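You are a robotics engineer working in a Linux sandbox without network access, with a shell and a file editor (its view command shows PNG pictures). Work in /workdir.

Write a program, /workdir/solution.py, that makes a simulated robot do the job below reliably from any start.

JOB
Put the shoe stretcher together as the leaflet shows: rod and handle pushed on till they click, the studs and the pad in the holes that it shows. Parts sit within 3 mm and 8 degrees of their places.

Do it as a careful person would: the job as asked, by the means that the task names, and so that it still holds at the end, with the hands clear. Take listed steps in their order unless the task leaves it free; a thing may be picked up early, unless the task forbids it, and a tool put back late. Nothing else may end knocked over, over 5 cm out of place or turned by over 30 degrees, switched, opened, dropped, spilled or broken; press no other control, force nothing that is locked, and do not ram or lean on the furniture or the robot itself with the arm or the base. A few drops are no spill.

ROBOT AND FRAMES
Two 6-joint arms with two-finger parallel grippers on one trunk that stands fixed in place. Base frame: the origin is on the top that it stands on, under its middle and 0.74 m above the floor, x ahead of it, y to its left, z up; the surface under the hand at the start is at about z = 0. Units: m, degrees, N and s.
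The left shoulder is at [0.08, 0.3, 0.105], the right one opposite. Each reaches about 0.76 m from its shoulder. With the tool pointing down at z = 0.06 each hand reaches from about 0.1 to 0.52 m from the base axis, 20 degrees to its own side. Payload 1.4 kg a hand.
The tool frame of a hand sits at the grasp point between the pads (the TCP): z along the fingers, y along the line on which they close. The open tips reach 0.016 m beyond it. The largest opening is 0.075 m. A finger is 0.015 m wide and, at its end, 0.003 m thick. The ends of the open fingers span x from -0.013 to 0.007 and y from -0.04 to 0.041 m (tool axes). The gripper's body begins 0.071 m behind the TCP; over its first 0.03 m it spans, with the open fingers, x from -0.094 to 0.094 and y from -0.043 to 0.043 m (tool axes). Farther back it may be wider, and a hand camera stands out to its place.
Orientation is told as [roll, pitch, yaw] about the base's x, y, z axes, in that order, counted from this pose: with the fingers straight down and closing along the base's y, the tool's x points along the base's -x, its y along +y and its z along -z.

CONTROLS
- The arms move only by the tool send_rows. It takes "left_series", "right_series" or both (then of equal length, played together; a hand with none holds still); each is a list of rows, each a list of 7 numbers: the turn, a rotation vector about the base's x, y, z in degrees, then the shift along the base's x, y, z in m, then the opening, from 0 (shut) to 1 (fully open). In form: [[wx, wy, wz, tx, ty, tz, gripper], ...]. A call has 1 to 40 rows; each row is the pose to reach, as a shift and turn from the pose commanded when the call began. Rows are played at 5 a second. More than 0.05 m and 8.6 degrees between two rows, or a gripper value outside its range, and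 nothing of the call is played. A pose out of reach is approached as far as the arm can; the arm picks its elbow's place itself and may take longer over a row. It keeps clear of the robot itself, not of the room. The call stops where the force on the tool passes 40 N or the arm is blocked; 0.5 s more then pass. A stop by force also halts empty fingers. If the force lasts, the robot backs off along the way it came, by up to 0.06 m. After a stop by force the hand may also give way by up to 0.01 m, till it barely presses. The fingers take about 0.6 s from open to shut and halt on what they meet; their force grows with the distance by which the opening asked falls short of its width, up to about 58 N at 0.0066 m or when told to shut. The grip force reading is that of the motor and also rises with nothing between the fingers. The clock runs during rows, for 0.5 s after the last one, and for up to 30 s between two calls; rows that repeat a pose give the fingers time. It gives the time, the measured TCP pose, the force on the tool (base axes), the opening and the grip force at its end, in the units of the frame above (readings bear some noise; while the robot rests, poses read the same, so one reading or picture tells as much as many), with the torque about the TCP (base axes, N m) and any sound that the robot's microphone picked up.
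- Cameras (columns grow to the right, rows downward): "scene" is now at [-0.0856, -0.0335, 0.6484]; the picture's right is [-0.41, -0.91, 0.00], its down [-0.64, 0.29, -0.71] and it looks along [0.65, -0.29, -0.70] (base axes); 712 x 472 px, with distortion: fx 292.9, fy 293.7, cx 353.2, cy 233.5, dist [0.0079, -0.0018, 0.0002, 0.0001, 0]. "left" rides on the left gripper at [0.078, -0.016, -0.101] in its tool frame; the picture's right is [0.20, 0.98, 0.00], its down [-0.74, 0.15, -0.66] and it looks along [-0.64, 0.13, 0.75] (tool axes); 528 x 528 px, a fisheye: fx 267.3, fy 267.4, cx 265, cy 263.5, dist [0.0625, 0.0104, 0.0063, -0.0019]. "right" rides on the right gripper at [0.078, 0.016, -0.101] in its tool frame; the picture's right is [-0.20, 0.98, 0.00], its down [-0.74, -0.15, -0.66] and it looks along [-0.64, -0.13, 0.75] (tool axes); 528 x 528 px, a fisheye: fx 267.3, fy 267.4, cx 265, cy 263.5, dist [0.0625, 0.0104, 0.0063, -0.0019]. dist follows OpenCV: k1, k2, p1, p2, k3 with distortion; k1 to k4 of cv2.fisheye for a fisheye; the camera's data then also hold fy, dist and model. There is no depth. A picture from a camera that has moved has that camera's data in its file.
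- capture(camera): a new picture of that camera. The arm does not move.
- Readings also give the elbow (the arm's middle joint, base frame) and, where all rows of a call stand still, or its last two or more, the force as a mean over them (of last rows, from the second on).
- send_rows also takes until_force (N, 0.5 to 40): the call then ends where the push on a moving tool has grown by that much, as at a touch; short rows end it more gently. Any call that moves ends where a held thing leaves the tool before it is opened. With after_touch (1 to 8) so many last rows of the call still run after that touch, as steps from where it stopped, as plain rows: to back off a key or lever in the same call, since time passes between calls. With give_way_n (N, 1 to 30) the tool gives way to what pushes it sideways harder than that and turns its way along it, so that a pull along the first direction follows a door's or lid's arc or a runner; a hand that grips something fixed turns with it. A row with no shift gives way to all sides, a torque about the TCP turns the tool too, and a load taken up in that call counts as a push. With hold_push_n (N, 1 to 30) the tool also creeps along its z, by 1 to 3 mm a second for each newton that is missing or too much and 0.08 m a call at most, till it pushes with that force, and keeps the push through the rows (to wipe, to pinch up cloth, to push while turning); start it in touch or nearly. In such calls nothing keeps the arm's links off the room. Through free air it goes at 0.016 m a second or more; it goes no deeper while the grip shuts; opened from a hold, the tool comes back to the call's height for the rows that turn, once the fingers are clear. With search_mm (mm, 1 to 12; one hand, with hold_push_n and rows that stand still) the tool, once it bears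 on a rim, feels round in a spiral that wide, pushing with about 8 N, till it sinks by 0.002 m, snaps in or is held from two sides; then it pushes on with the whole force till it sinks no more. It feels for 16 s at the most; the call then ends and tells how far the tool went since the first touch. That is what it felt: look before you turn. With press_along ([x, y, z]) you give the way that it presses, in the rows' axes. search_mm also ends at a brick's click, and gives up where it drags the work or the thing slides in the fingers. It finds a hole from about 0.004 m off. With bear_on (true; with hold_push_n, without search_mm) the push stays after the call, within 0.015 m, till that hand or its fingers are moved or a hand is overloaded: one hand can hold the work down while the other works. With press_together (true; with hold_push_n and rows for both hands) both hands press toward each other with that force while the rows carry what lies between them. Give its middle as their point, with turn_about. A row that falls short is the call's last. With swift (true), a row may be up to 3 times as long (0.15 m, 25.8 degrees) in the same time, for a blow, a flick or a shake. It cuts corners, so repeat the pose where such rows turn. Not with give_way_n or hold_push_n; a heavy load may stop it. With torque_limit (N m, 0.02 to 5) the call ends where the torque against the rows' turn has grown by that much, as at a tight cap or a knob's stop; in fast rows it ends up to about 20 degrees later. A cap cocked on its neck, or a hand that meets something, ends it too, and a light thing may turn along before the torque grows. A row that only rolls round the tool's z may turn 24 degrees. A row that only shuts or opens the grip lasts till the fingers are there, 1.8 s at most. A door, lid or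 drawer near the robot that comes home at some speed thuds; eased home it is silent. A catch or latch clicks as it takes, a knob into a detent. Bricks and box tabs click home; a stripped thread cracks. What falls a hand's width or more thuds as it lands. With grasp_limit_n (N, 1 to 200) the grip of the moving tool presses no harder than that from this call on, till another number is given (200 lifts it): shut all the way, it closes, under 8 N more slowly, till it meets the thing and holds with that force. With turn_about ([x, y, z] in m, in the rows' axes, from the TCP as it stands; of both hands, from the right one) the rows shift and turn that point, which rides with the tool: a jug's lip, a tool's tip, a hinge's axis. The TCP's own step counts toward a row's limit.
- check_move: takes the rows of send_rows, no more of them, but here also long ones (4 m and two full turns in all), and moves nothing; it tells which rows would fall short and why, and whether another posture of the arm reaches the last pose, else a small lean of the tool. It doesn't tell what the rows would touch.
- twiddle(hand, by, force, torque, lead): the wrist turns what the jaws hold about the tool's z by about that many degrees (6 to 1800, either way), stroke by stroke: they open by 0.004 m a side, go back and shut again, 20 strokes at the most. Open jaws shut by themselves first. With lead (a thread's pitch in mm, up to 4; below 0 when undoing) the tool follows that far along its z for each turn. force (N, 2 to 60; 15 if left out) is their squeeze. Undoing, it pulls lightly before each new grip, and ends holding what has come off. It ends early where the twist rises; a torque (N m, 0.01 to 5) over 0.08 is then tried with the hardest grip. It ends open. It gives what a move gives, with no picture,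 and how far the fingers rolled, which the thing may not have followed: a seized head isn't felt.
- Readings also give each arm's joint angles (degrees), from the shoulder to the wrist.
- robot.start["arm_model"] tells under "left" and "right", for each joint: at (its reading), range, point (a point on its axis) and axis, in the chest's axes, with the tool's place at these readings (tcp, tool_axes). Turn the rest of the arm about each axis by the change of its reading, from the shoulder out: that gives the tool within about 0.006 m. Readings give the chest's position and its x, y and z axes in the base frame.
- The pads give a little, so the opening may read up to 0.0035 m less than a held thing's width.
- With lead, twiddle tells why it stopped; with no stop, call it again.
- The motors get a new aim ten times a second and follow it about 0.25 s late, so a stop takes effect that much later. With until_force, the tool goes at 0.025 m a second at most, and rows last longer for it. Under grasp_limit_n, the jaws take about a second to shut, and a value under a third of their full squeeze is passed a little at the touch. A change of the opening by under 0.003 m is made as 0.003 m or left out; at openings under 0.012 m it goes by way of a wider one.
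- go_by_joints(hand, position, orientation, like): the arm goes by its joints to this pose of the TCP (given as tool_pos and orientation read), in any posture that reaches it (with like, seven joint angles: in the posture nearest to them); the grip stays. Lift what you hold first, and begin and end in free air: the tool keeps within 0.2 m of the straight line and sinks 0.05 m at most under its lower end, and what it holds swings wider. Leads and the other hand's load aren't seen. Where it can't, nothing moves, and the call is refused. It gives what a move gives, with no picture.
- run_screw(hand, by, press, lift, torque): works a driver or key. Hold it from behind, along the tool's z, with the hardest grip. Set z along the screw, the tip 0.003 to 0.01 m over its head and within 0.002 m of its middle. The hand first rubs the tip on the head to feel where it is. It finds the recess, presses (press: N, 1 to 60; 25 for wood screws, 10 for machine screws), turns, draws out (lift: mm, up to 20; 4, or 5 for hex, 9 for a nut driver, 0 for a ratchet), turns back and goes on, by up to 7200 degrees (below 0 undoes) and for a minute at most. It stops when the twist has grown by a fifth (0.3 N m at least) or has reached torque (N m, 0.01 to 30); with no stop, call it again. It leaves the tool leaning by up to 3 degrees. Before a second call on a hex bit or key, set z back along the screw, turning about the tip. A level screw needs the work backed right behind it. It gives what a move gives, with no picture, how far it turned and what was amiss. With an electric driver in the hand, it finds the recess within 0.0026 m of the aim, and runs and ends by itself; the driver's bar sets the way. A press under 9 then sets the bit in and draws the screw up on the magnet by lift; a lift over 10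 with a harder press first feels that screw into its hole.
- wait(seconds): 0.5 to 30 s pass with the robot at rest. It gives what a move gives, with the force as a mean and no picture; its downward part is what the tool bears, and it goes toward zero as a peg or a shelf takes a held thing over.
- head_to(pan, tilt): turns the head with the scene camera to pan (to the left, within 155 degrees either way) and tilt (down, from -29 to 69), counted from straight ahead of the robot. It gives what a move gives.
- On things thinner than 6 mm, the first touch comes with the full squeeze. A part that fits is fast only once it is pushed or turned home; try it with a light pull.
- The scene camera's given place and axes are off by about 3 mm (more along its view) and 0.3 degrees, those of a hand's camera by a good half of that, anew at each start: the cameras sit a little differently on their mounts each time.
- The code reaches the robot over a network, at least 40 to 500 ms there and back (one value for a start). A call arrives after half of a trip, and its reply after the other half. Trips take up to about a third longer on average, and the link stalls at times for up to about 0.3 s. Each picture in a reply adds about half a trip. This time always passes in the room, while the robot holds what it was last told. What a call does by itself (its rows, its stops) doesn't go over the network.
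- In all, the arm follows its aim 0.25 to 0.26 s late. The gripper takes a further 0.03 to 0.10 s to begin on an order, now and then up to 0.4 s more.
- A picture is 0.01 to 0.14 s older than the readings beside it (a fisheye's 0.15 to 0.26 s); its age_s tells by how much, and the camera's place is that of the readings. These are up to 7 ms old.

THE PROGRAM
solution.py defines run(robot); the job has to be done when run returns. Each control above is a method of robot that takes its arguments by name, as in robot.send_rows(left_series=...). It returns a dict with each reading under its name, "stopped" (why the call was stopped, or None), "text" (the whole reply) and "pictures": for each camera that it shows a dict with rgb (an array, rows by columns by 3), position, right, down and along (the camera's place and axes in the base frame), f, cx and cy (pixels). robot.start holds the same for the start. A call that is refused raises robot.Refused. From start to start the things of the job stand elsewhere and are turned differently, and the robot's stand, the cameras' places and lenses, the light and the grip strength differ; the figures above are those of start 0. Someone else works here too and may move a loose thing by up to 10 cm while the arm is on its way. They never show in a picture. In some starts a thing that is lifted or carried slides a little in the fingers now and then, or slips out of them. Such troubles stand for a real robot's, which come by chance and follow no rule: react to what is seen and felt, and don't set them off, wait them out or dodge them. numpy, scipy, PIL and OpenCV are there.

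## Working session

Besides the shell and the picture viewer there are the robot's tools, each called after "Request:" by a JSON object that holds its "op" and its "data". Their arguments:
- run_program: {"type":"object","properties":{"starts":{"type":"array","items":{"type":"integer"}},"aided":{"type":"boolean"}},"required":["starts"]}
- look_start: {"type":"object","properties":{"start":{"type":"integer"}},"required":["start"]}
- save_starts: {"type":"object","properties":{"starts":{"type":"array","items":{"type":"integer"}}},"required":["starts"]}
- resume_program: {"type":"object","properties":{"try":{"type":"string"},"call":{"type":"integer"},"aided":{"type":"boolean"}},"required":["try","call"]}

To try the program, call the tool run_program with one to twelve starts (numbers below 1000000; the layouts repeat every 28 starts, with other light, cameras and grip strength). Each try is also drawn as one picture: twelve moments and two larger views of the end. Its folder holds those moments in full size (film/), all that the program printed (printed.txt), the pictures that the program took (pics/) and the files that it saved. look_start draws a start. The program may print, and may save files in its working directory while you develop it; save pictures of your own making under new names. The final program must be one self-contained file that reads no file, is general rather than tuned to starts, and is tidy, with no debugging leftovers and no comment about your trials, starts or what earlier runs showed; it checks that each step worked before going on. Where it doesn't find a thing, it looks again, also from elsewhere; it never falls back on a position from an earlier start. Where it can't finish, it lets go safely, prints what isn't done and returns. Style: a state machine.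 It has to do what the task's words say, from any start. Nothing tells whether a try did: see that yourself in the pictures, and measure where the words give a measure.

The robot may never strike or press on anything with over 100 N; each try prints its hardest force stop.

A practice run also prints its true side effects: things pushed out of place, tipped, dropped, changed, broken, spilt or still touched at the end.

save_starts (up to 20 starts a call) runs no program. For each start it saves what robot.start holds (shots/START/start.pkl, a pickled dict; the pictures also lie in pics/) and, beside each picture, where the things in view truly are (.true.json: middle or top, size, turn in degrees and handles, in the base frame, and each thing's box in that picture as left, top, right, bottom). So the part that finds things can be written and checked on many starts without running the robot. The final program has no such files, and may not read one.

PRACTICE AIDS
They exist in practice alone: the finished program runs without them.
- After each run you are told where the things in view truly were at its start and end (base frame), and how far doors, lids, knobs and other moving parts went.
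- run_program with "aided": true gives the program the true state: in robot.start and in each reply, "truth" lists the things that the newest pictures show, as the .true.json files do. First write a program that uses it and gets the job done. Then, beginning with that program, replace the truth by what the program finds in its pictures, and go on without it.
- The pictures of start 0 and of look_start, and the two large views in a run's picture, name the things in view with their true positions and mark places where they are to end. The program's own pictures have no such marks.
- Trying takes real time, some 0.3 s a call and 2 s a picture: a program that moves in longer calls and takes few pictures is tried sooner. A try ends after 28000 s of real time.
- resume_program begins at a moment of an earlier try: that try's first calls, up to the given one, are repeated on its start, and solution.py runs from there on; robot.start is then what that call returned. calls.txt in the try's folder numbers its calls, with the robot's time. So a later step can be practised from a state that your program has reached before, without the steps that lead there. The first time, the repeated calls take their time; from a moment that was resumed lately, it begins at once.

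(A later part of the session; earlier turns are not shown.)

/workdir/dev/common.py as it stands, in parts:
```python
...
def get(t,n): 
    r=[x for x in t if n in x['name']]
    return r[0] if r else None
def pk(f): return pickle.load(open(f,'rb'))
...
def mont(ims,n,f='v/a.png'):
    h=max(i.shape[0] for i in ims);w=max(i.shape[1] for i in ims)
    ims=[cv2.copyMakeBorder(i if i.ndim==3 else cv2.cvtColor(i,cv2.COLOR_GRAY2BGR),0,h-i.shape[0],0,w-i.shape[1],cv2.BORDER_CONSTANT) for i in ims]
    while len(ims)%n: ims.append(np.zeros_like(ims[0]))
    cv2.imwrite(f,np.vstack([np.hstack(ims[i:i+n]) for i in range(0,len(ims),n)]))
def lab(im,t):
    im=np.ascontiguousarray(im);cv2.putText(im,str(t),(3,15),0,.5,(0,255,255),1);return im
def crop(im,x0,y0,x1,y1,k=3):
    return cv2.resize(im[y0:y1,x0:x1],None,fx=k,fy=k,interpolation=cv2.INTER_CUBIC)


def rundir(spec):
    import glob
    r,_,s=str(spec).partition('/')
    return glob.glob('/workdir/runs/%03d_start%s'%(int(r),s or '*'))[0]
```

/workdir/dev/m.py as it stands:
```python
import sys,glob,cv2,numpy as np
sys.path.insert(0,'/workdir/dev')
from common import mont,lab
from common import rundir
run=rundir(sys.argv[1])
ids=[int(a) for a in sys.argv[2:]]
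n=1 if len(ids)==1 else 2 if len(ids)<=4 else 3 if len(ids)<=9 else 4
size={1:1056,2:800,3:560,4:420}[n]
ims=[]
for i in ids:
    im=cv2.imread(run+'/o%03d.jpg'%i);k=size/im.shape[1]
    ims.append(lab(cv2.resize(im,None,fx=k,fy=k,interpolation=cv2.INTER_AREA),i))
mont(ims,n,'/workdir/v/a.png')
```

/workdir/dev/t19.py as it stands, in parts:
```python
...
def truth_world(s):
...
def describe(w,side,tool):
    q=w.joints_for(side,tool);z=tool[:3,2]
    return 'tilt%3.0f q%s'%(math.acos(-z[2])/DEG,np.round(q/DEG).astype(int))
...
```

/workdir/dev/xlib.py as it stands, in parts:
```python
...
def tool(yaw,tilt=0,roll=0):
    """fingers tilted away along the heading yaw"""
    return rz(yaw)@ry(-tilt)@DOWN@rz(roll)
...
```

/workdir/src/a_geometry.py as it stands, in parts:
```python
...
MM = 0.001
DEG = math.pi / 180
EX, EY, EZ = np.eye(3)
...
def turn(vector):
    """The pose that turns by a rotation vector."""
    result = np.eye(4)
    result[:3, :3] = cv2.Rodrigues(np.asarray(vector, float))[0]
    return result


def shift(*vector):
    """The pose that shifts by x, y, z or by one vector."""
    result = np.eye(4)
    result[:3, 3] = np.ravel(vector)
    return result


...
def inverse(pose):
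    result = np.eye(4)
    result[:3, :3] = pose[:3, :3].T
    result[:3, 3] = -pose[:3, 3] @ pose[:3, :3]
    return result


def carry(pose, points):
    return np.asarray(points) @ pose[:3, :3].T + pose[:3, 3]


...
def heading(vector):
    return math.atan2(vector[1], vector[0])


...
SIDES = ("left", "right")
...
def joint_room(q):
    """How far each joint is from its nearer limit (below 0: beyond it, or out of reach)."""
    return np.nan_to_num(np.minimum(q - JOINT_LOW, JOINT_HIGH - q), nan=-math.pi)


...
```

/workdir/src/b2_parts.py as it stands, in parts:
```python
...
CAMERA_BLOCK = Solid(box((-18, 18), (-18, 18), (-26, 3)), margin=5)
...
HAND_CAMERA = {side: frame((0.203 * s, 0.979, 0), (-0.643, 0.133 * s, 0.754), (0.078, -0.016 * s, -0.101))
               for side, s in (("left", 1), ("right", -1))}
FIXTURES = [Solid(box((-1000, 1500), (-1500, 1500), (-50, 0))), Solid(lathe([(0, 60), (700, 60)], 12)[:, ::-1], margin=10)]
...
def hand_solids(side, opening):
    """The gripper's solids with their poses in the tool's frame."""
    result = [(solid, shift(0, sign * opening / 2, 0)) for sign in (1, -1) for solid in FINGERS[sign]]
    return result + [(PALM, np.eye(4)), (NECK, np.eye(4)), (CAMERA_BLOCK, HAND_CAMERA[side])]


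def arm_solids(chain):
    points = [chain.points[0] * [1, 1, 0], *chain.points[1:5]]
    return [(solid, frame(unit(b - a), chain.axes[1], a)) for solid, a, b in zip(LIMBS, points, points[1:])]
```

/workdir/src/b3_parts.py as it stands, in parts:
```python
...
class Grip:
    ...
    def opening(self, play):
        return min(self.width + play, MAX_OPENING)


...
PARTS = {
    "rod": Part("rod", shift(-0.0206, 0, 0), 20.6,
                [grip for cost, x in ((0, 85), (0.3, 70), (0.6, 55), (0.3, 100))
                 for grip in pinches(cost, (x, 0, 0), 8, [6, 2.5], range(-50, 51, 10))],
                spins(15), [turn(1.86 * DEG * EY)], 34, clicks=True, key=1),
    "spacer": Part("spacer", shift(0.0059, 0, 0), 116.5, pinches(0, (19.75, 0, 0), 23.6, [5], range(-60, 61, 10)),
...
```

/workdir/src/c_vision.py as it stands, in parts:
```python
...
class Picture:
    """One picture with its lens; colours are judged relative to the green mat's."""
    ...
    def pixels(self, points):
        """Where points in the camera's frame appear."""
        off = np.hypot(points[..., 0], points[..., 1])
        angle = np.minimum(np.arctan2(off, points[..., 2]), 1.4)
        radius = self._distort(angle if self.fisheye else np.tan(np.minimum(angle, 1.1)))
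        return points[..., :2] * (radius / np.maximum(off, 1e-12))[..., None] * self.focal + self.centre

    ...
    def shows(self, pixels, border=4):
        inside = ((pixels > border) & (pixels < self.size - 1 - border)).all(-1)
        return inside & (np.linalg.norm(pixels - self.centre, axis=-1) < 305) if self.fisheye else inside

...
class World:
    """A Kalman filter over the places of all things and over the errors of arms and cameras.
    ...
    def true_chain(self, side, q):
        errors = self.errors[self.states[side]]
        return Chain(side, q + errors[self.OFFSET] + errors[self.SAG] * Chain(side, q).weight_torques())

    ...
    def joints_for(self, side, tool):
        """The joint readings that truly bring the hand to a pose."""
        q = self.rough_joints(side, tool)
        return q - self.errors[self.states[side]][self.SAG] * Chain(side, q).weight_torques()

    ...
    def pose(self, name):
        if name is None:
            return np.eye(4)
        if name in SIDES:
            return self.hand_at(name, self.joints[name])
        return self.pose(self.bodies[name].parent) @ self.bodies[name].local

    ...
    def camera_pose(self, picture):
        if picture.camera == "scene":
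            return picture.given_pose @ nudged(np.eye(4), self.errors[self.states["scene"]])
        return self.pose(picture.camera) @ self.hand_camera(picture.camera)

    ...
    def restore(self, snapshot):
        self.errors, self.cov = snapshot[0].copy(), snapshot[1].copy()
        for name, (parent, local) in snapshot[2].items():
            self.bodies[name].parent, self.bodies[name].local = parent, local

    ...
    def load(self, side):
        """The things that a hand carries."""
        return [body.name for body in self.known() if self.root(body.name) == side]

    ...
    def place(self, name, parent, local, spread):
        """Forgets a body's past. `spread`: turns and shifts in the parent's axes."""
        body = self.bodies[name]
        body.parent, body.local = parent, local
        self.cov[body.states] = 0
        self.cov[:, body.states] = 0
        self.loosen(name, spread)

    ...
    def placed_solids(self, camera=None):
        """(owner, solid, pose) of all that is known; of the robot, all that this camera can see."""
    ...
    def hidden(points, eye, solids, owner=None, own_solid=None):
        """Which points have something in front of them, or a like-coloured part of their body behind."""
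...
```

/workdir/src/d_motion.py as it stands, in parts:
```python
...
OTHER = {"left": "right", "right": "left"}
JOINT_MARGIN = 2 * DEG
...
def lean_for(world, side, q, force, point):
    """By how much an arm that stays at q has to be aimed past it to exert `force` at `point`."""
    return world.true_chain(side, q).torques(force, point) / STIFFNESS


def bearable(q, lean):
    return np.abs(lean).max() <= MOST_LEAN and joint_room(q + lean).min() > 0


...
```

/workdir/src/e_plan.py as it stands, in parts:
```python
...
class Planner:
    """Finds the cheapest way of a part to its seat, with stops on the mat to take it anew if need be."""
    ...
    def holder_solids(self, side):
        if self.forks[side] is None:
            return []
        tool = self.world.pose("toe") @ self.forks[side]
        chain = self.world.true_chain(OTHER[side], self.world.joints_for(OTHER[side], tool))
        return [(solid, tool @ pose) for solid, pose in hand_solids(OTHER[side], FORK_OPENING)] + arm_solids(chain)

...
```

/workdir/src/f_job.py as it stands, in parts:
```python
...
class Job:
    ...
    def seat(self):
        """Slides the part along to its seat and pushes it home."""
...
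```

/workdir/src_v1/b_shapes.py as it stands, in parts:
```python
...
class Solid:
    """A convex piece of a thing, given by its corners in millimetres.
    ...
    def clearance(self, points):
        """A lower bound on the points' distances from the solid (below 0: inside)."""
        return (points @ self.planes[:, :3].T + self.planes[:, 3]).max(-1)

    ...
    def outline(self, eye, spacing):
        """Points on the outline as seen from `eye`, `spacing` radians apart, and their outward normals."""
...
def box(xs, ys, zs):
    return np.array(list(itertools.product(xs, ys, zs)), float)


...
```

View /workdir/runs/024_start20/film.png

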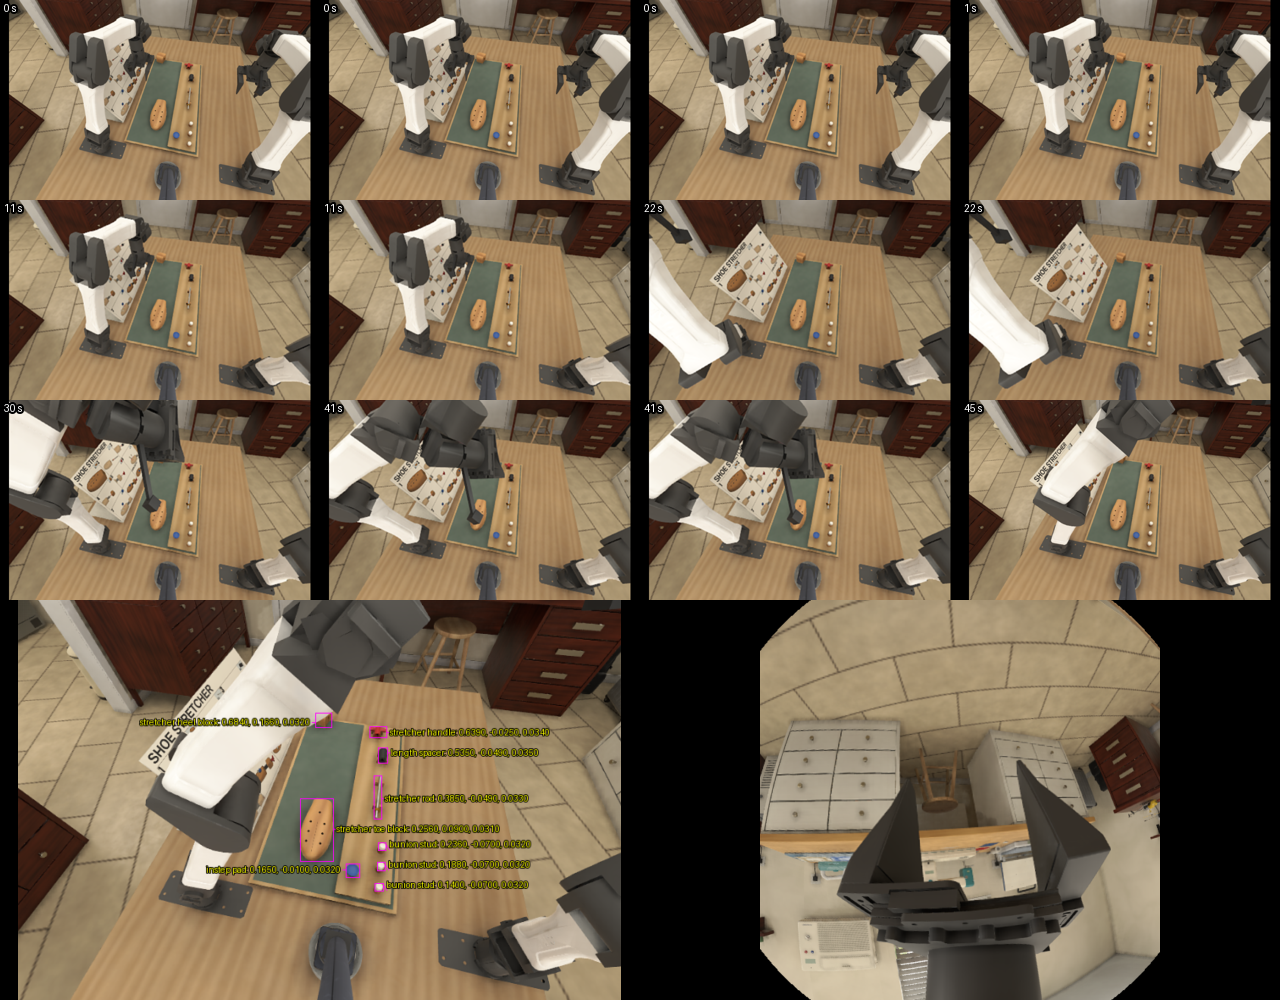

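```bash
cd /workdir && cat > dev/t39.py <<'E'
exec(open('/workdir/dev/load.py').read())
for s in range(28):
    d,t=load_start(s)
    b=get(t,'board');B=shift(*b['centre'][:2],.009)@turn(EZ*b['yaw']*DEG)
    l=get(t,'leaflet');r=get(t,'rack');toe=get(t,'toe')
    print(s,np.round(carry(inverse(B),l['centre'])*1e3),round((l['yaw']-b['yaw']+180)%360-180,1),l['size'],'rack',np.round(carry(inverse(B),r['centre'])*1e3)[:2],'toe',np.round(carry(inverse(B),toe['centre'])*1e3)[:2]) if s<28 and l else None
print([ (x['name'],x['size']) for x in t])
E
python3 dev/t39.py | cut -c1-400; python3 dev/m.py 24/20 1 2 3 4
```

```text
0 [-37. 293. 124.] 0.0 [0.42, 0.193, 0.265] rack [  1. -90.] toe [-144.   40.]
1 [ -1. 308. 124.] 4.0 [0.42, 0.193, 0.265] rack [ -1. -90.] toe [-143.   41.]
2 [  6. 301. 124.] 2.0 [0.42, 0.193, 0.265] rack [ -0. -90.] toe [-144.   39.]
3 [ -5. 280. 124.] 0.0 [0.42, 0.193, 0.265] rack [  0. -90.] toe [-144.   40.]
4 [-62. 287. 124.] -2.0 [0.42, 0.193, 0.265] rack [  0. -90.] toe [-144.   40.]
5 [ 23. 289. 124.] -1.0 [0.42, 0.193, 0.265] rack [ -0. -91.] toe [-144.   40.]
6 [-16. 281. 124.] 0.0 [0.42, 0.193, 0.265] rack [  1. -90.] toe [-144.   40.]
7 [ 12. 324. 124.] 9.0 [0.42, 0.193, 0.265] rack [  0. -91.] toe [-145.   39.]
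8 [ 13. 287. 124.] -1.0 [0.42, 0.193, 0.265] rack [  0. -89.] toe [-144.   41.]
10 [ 52. 296. 124.] -1.0 [0.42, 0.193, 0.265] rack [ -1. -90.] toe [-144.   40.]
11 [ 13. 291. 124.] 0.0 [0.42, 0.193, 0.265] rack [  1. -90.] toe [-145.   39.]
12 [ 44. 284. 124.] 2.0 [0.42, 0.193, 0.265] rack [  0. -90.] toe [-144.   40.]
13 [-12. 295. 124.] 1.0 [0.42, 0.193, 0.265] rack [ -0. -90.] toe [-145.   40.]
14 [ 18. 323. 124.] 7.0 [0.42, 0.193, 0.265] rack [ -0. -90.] toe [-144.   40.]
15 [ 11. 283. 124.] -1.0 [0.42, 0.193, 0.265] rack [ -1. -90.] toe [-144.   41.]
16 [ -6. 288. 124.] -1.0 [0.42, 0.193, 0.265] rack [  1. -90.] toe [-144.   40.]
17 [ 10. 285. 124.] 0.0 [0.42, 0.193, 0.265] rack [  1. -90.] toe [-144.   40.]
18 [ -6. 294. 124.] 0.0 [0.42, 0.193, 0.265] rack [  0. -91.] toe [-144.   40.]
20 [  2. 292. 124.] -2.0 [0.42, 0.193, 0.265] rack [  0. -90.] toe [-144.   40.]
21 [ 22. 285. 124.] 0.0 [0.42, 0.193, 0.265] rack [ -1. -90.] toe [-145.   39.]
22 [ -7. 294. 124.] 3.0 [0.42, 0.193, 0.265] rack [  0. -89.] toe [-144.   40.]
23 [-29. 292. 124.] 3.0 [0.42, 0.193, 0.265] rack [  1. -90.] toe [-144.   39.]
24 [  0. 285. 124.] 0.0 [0.42, 0.193, 0.265] rack [  0. -90.] toe [-144.   40.]
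25 [  7. 294. 124.] -1.0 [0.42, 0.193, 0.265] rack [  0. -90.] toe [-144.   40.]
27 [-12. 294. 124.] -3.0 [0.42, 0.193, 0.265] rack [  0. -90.] toe [-144.   40.]
[('stretcher toe block', [0.044, 0.078, 0.152]), ('length spacer', [0.04, 0.024, 0.024]), ('stretcher heel block', [0.055, 0.052, 0.046]), ('bunion stud', [0.016, 0.016, 0.025]), ('bunion stud', [0.016, 0.016, 0.025]), ('bunion stud', [0.016, 0.016, 0.025]), ('instep pad', [0.028, 0.028, 0.025]), ('stretcher rod', [0.016, 0.016, 0.143]), ('stretcher handle', [0.018, 0.054, 0.034]), ('shoe stretche
```

View /workdir/v/a.png

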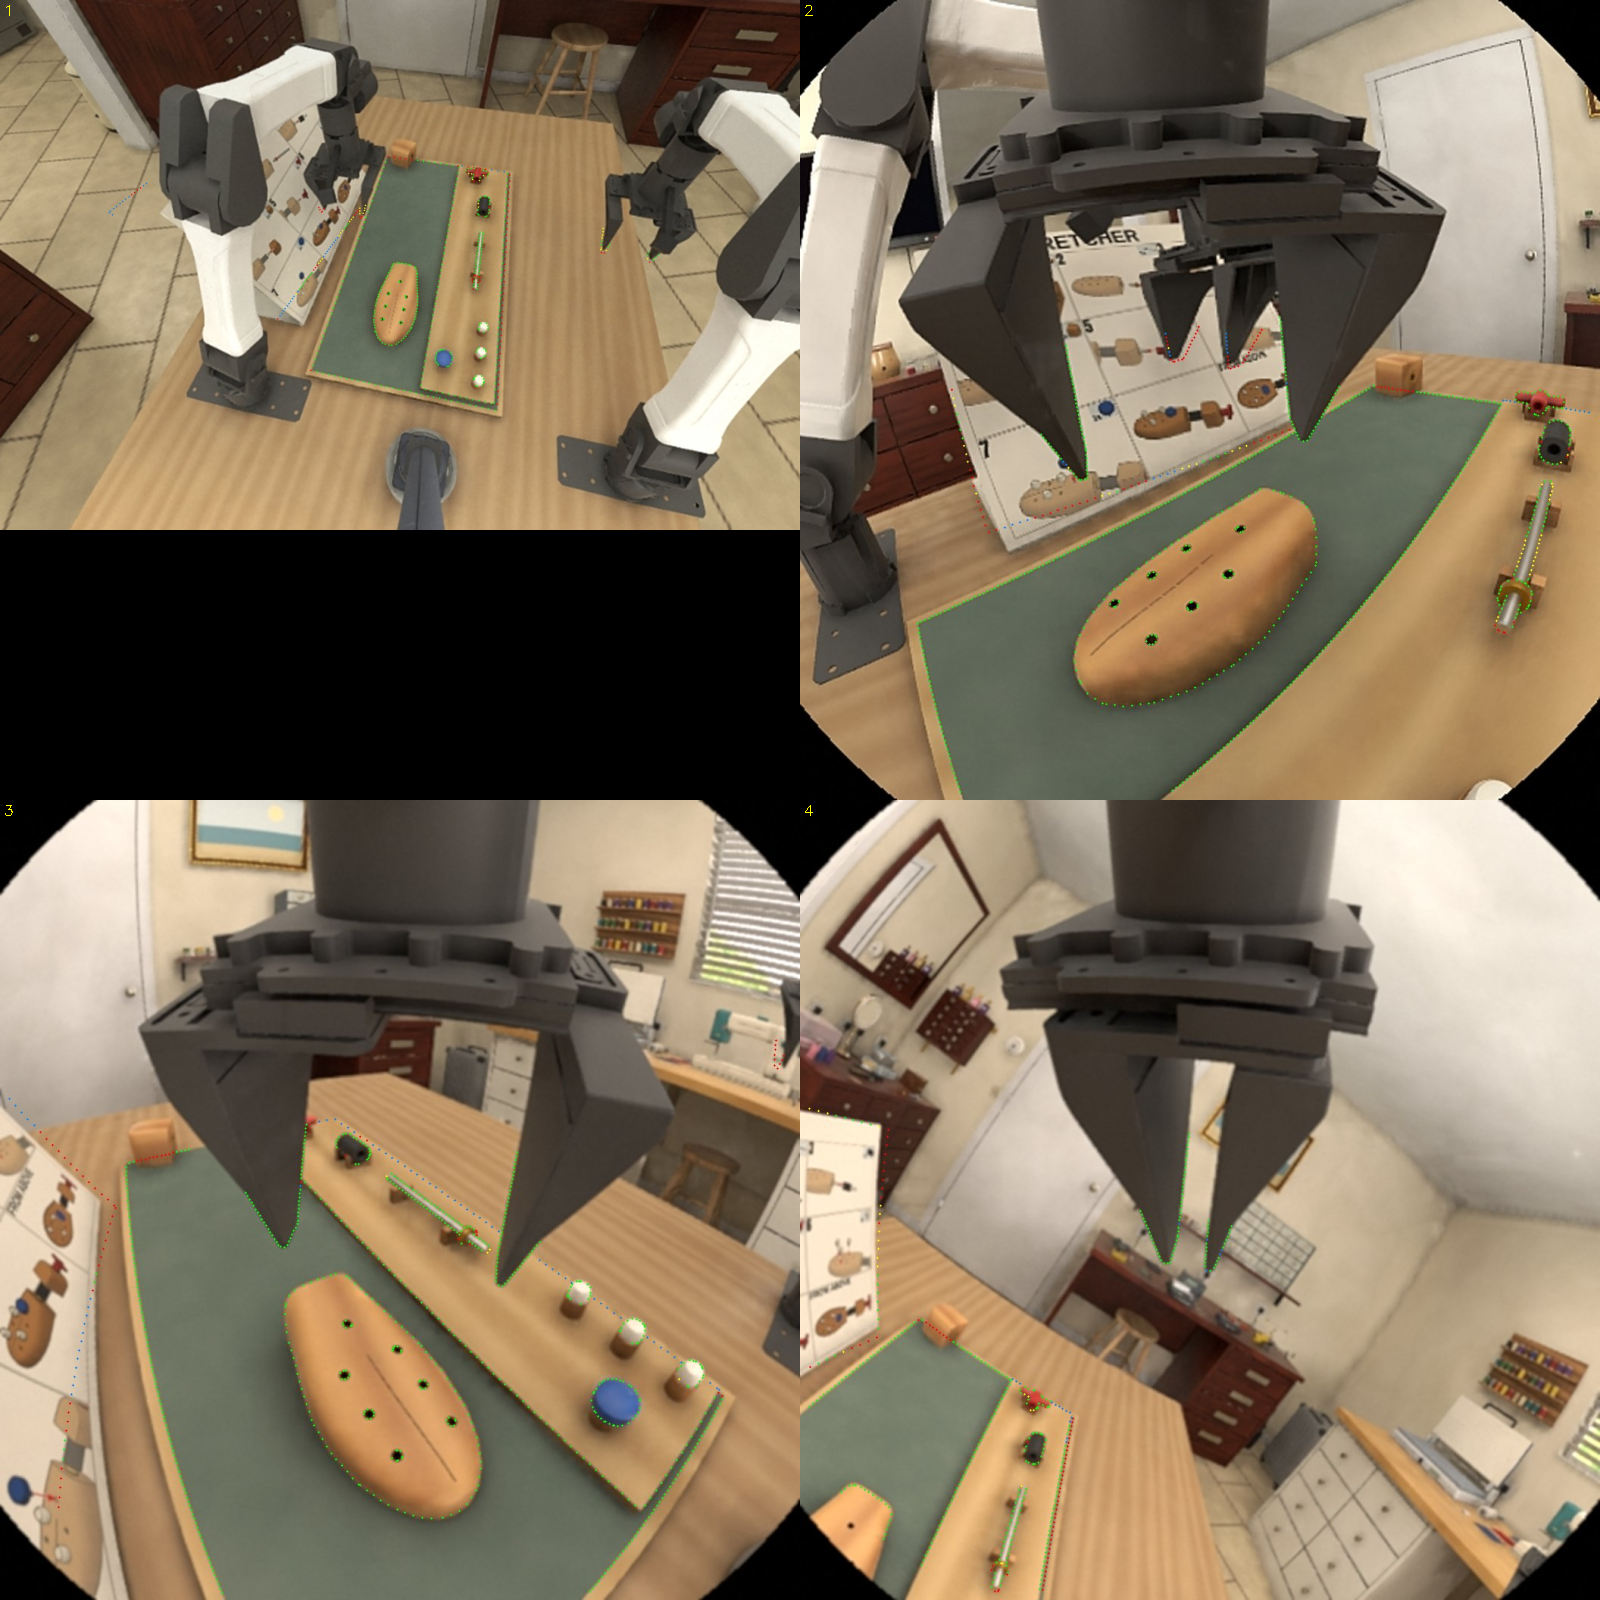

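```bash
cd /workdir && cat > dev/t40.py <<'E'
# why is there no room: t40 start part table [PULL]
exec(open('dev/t19.py').read().split("if __name__")[0])
def blame(w,side,tool,opening,ignore,extra=()):
    q=w.joints_for(side,tool)
    if joint_room(q).min()<JOINT_MARGIN: return 'joint%d'%joint_room(q).argmin(),-1
    own=[(n,s,tool@p) for n,(s,p) in zip(['tip','root','tip','root','palm','neck','cam'],hand_solids(side,opening))]+[('limb',s,p) for s,p in arm_solids(w.true_chain(side,q))[2:]]
    oth=[(n,s,p) for n,s,p in w.placed_solids() if s.opaque and n not in ignore+(side,side+' arm',OTHER[side],OTHER[side]+' arm')]+[('fix',s,np.eye(4)) for s in FIXTURES]+[('holder',s,p) for s,p in extra]
    r=min((min(s2.clearance(carry(inverse(p2)@p,s.probes)).min(),s.clearance(carry(inverse(p)@p2,s2.probes)).min())-s.margin-s2.margin,n+'-'+n2) for n,s,p in own for n2,s2,p2 in oth)
    return r[1],r[0]
if __name__=='__main__':
  s=int(sys.argv[1]);n=sys.argv[2]
  w=truth_world(s);b=w.bodies['board'];b.local=b.local@shift(-float(os.environ.get('PULL',0)),0,0)
  for k in PARTS:
    if k==n: break
    w.place(k,'toe',PARTS[k].seat,[0]*6)
  p=Planner(w,n);tb=getattr(p,sys.argv[3])
  print(s,n,'forks',[k for k in SIDES if p.forks[k] is not None],'heel yaw',heading(w.pose('heel')[:3,0])/DEG,w.pose('heel')[:2,3])
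  for k in np.argsort(tb.costs.ravel())[:int(os.environ.get('N',8))]:
    i,j=np.unravel_index(k,tb.costs.shape)
    if not np.isfinite(tb.costs[i,j]): break
    side,g=tb.holds[j];tools=tb.sweep(tb.poses[i]@g.tool)
    q=w.joints_for(side,tools[0]);lean=lean_for(w,side,q,-p.seat[:3,0],p.seat[:3,3])
    Fmax=max([f for f in range(0,60) if bearable(q,f*lean)],default=0)
    print(side,'%.1f'%tb.costs[i,j],g.point/MM,describe(w,side,tools[0]),'Fmax',Fmax,['%s %.0f'%(a,b/MM) for a,b in [blame(w,side,t,g.opening(0.016),(n,),p.holder_solids(side)) for t in tools]])
E
for a in "8 heel pick" "26 heel pick" "25 heel pick" "20 handle mount" "20 handle pick"; do N=7 python3 dev/t40.py $a; done
```

```text
8 heel forks ['left', 'right'] heel yaw -155.0 [ 0.72 -0.31]
right 1.2 [30.  0.  2.] tilt 50 q[ -7  53  56  24 -24 -22] Fmax 31 ['cam-handle -6', 'cam-handle 3', 'cam-handle 24']
right 1.2 [20.  0. 13.] tilt 60 q[ -8  48  69   5 -28 -18] Fmax 34 ['cam-rack -9', 'cam-handle -2', 'cam-rack 12']
right 1.2 [30.  0.  2.] tilt 60 q[ -9  47  74   2 -29 -19] Fmax 36 ['cam-board -9', 'cam-handle -5', 'cam-rack 4']
right 1.2 [10.  0.  2.] tilt 60 q[ -8  51  66   5 -28 -18] Fmax 37 ['cam-board -9', 'cam-handle -3', 'cam-handle 5']
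right 1.2 [20.  0.  2.] tilt 60 q[ -8  49  70   4 -28 -18] Fmax 36 ['cam-board -9', 'cam-handle -4', 'cam-rack 4']
right 1.4 [20.  0.  2.] tilt 50 q[ -7  56  51  26 -24 -22] Fmax 31 ['cam-handle -4', 'cam-handle 3', 'cam-handle 18']
right 1.5 [20.  0. 13.] tilt 50 q[ -7  55  49  29 -24 -22] Fmax 30 ['cam-handle -3', 'cam-handle 12', 'cam-handle 26']
26 heel forks ['left', 'right'] heel yaw 127.00000000000001 [ 0.71 -0.46]
right 1.8 [30.  0.  2.] tilt 60 q[-3 59 50 21 41 30] Fmax 38 ['cam-board -9', 'cam-board 9', 'cam-board 14']
right 2.0 [20.  0.  2.] tilt 60 q[-4 61 46 22 41 30] Fmax 38 ['cam-board -9', 'cam-board 9', 'cam-board 14']
right 2.1 [20.  0. 13.] tilt 60 q[-4 61 44 25 41 30] Fmax 35 ['cam-board -5', 'cam-board 20', 'cam-board 25']
right 2.3 [10.  0.  2.] tilt 60 q[-5 64 41 24 40 29] Fmax 37 ['cam-board -9', 'cam-board 9', 'cam-board 14']
25 heel forks ['left', 'right'] heel yaw 128.0 [0.7 0.1]
left 1.5 [30.  0.  2.] tilt 60 q[-7 56 55 16 38 26] Fmax 29 ['cam-leaflet -9', 'cam-leaflet -2', 'cam-leaflet -29']
left 1.7 [20.  0.  2.] tilt 60 q[-8 59 51 17 37 26] Fmax 29 ['cam-board -7', 'cam-leaflet 5', 'cam-leaflet -22']
left 1.8 [20.  0. 13.] tilt 60 q[-8 58 49 20 37 26] Fmax 27 ['cam-leaflet -2', 'cam-leaflet 10', 'cam-leaflet -17']
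left 2.0 [10.  0.  2.] tilt 60 q[-9 61 46 19 37 25] Fmax 29 ['cam-board -10', 'cam-board 11', 'cam-leaflet -16']
20 handle forks ['left', 'right'] heel yaw 0.0 [0.38 0.09]
left 0.1 [25.75  0.    0.  ] tilt 20 q[-29  32  81  49 -10 -28] Fmax 22 ['limb-holder 13', 'tip-board 18', 'limb-holder 14']
left 0.1 [25.75  0.    0.  ] tilt 20 q[-29  32  81  48 -10 -27] Fmax 23 ['limb-holder 13', 'tip-board 15', 'limb-holder 14']
left 0.3 [25.75  0.    0.  ] tilt 30 q[-31  24  95  33 -15 -28] Fmax 24 ['limb-holder 8', 'cam-heel 11', 'limb-holder 12']
left 0.3 [25.75  0.    0.  ] tilt 30 q[-31  24  95  34 -15 -28] Fmax 24 ['limb-holder 8', 'limb-holder 11', 'limb-holder 12']
left 0.5 [25.75  0.    0.  ] tilt 40 q[-34  18 107  18 -21 -27] Fmax 26 ['cam-toe -9', 'cam-toe -4', 'limb-holder -1']
left 0.5 [25.75  0.    0.  ] tilt 40 q[-33  19 107  18 -21 -27] Fmax 27 ['cam-toe -10', 'cam-toe -5', 'limb-holder -1']
left 0.5 [25.75  0.    0.  ] tilt 10 q[-27  41  64  64  -5 -27] Fmax 18 ['tip-board 16', 'tip-board 16', 'limb-holder 18']
20 handle forks ['left', 'right'] heel yaw 0.0 [0.38 0.09]
right 1.2 [25.75  0.    0.  ] tilt 60 q[31 51 67  4 27 17] Fmax 34 ['cam-board -9', 'cam-rack 2', 'cam-rack 7']
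right 1.2 [25.75  0.    0.  ] tilt 60 q[31 52 66  4 27 17] Fmax 35 ['cam-board -9', 'cam-rack 0', 'cam-rack 5']
right 1.7 [25.75  0.    0.  ] tilt 50 q[30 59 45 28 22 20] Fmax 29 ['cam-rack 4', 'cam-rack 16', 'cam-rack 22']
left 1.7 [25.75  0.    0.  ] tilt 60 q[-36  59  51  13 -30 -20] Fmax 36 ['cam-board -9', 'cam-rack -2', 'limb-holder -19']
right 1.8 [25.75  0.    0.  ] tilt 50 q[30 59 44 29 22 20] Fmax 29 ['cam-rack 2', 'cam-rack 14', 'cam-rack 21']
left 1.8 [25.75  0.    0.  ] tilt 60 q[-35  60  50  14 -30 -20] Fmax 36 ['cam-board -9', 'cam-rack -4', 'limb-holder -18']
```

```bash
cd /workdir && N=60 python3 dev/t40.py 20 handle mount | grep -E '^right' | head -8; python3 - <<'E'
exec(open('/workdir/dev/load.py').read())
ims=[]
for s,box_ in ((20,None),(4,None),(0,None),(7,None)):
    d,t=load_start(s);w=World(d);pic=Picture('scene',d['pictures']['scene']);cam=pic.given_pose
    for side in SIDES:
        P=w.pose(side)@HAND_CAMERA[side]
        c=pic.pixels(carry(inverse(cam),P[:3,3]))
        k=8;x0,y0=int(c[0])-25,int(c[1])-25
        if x0<0 or y0<0 or x0>660: continue
        im=crop(np.ascontiguousarray(pic.raw[...,::-1].astype(np.uint8)),x0,y0,x0+50,y0+50,k)
        im=np.clip((im/255.)**.6*255,0,255).astype(np.uint8)
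        for p in pic.pixels(carry(inverse(cam)@P,CAMERA_BLOCK.outline(carry(inverse(P),cam[:3,3]),.002)[0])): cv2.circle(im,tuple(int(v) for v in (p-[x0,y0]+.5)*k),1,(0,255,0),-1)
        ims.append(im)
mont(ims,4,'/workdir/v/a.png')
E
```

```text
right 0.8 [25.75  0.    0.  ] tilt 50 q[54 42 75 27 38 41] Fmax 40 ['cam-toe -25', 'cam-spacer -17', 'limb-holder -19']
right 0.8 [25.75  0.    0.  ] tilt 50 q[53 42 74 27 38 41] Fmax 40 ['cam-toe -24', 'cam-spacer -16', 'limb-holder -18']
right 1.0 [25.75  0.    0.  ] tilt 40 q[51 47 59 44 30 43] Fmax 34 ['cam-toe -9', 'cam-toe -4', 'cam-holder -4']
right 1.1 [25.75  0.    0.  ] tilt 40 q[51 48 59 44 30 43] Fmax 35 ['cam-toe -10', 'cam-toe -5', 'cam-holder -2']
right 1.2 [25.75  0.    0.  ] tilt 60 q[56 39 87  9 46 36] Fmax 49 ['cam-toe -25', 'cam-spacer -16', 'limb-holder -31']
right 1.2 [25.75  0.    0.  ] tilt 60 q[56 39 86  9 46 36] Fmax 50 ['cam-toe -24', 'cam-spacer -16', 'limb-holder -29']
```

View /workdir/v/a.png

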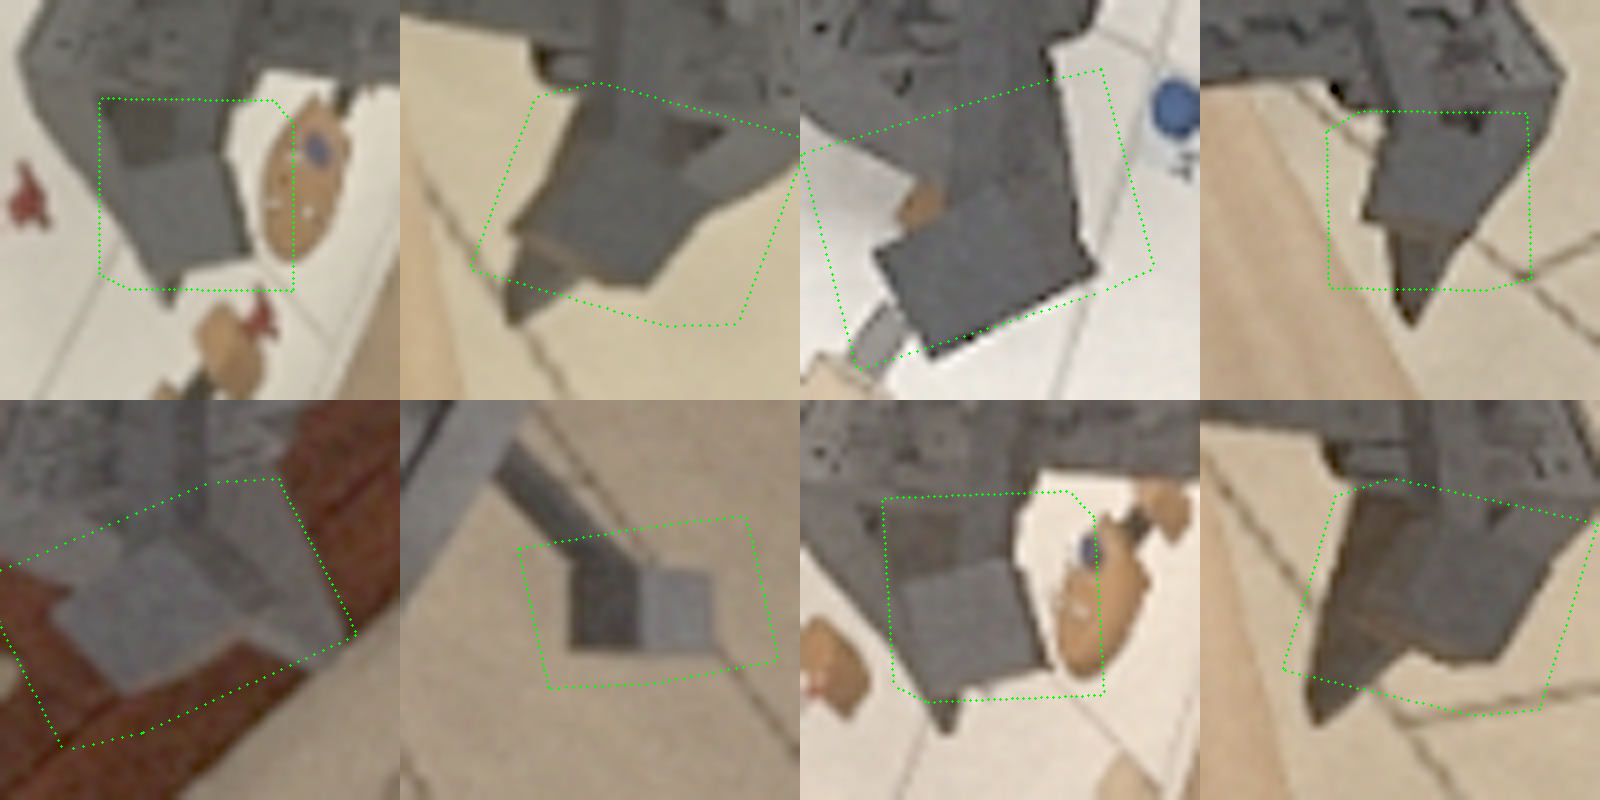

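```bash
cd /workdir && cat > dev/t41.py <<'E'
exec(open('/workdir/dev/load.py').read())
d,t=load_start(0);res=[]
for run in ('23/17','23/22','23/13','21/6','22/6'):
  for f in sorted(glob.glob(rundir(run)+'/p*.pkl')):
    p=pk(f);w=World(d);w.restore(p['after']);w.joints=p['joints'];w.mount=p['mount']
    pic=Picture(p['camera'],p['reply']['pictures'][p['camera']]);cam=w.camera_pose(pic)
    for side in SIDES:
        if side==p['camera']: continue
        c=(w.pose(side)@HAND_CAMERA[side])[:3,3];l=carry(inverse(cam),c);px=pic.pixels(l)
        if l[2]>0 and pic.shows(px,45) and not w.hidden(c[None],cam[:3,3],[e for e in w.placed_solids(pic.camera) if e[1] is not CAMERA_BLOCK])[0]: res.append((np.linalg.norm(l),f,side))
res.sort();print(len(res));ims=[];last=[]
for dist,f,side in res:
    if any(f[:-8]==g[:-8] and abs(dist-e)<.025 for e,g in last): continue
    last.append((dist,f))
    p=pk(f);w=World(d);w.restore(p['after']);w.joints=p['joints'];w.mount=p['mount']
    pic=Picture(p['camera'],p['reply']['pictures'][p['camera']]);cam=w.camera_pose(pic)
    P=w.pose(side)@shift(HAND_CAMERA[side][:3,3]);c=pic.pixels(carry(inverse(cam),P[:3,3]))
    r=int(min(45,270*.04/dist));k=400//(2*r);x0,y0=int(c[0])-r,int(c[1])-r
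    im=crop(np.ascontiguousarray(pic.raw[...,::-1].astype(np.uint8)),x0,y0,x0+2*r,y0+2*r,k)
    im=np.clip((im/255.)**.6*255,0,255).astype(np.uint8)
    for S,Q,col in ((CAMERA_BLOCK,w.pose(side)@HAND_CAMERA[side],(0,255,0)),(Solid(box((-12,12),(-12,12),(-12,12))),P,(0,0,255))):
        for q in pic.pixels(carry(inverse(cam)@Q,S.outline(carry(inverse(Q),cam[:3,3]),.003)[0])): cv2.circle(im,tuple(int(v) for v in (q-[x0,y0]+.5)*k),1,col,-1)
    ims.append(lab(im,'%s %.2f'%(side,dist)))
    if len(ims)==8: break
mont(ims,4,'/workdir/v/a.png')
E
python3 dev/t41.py
```

```text
11
```

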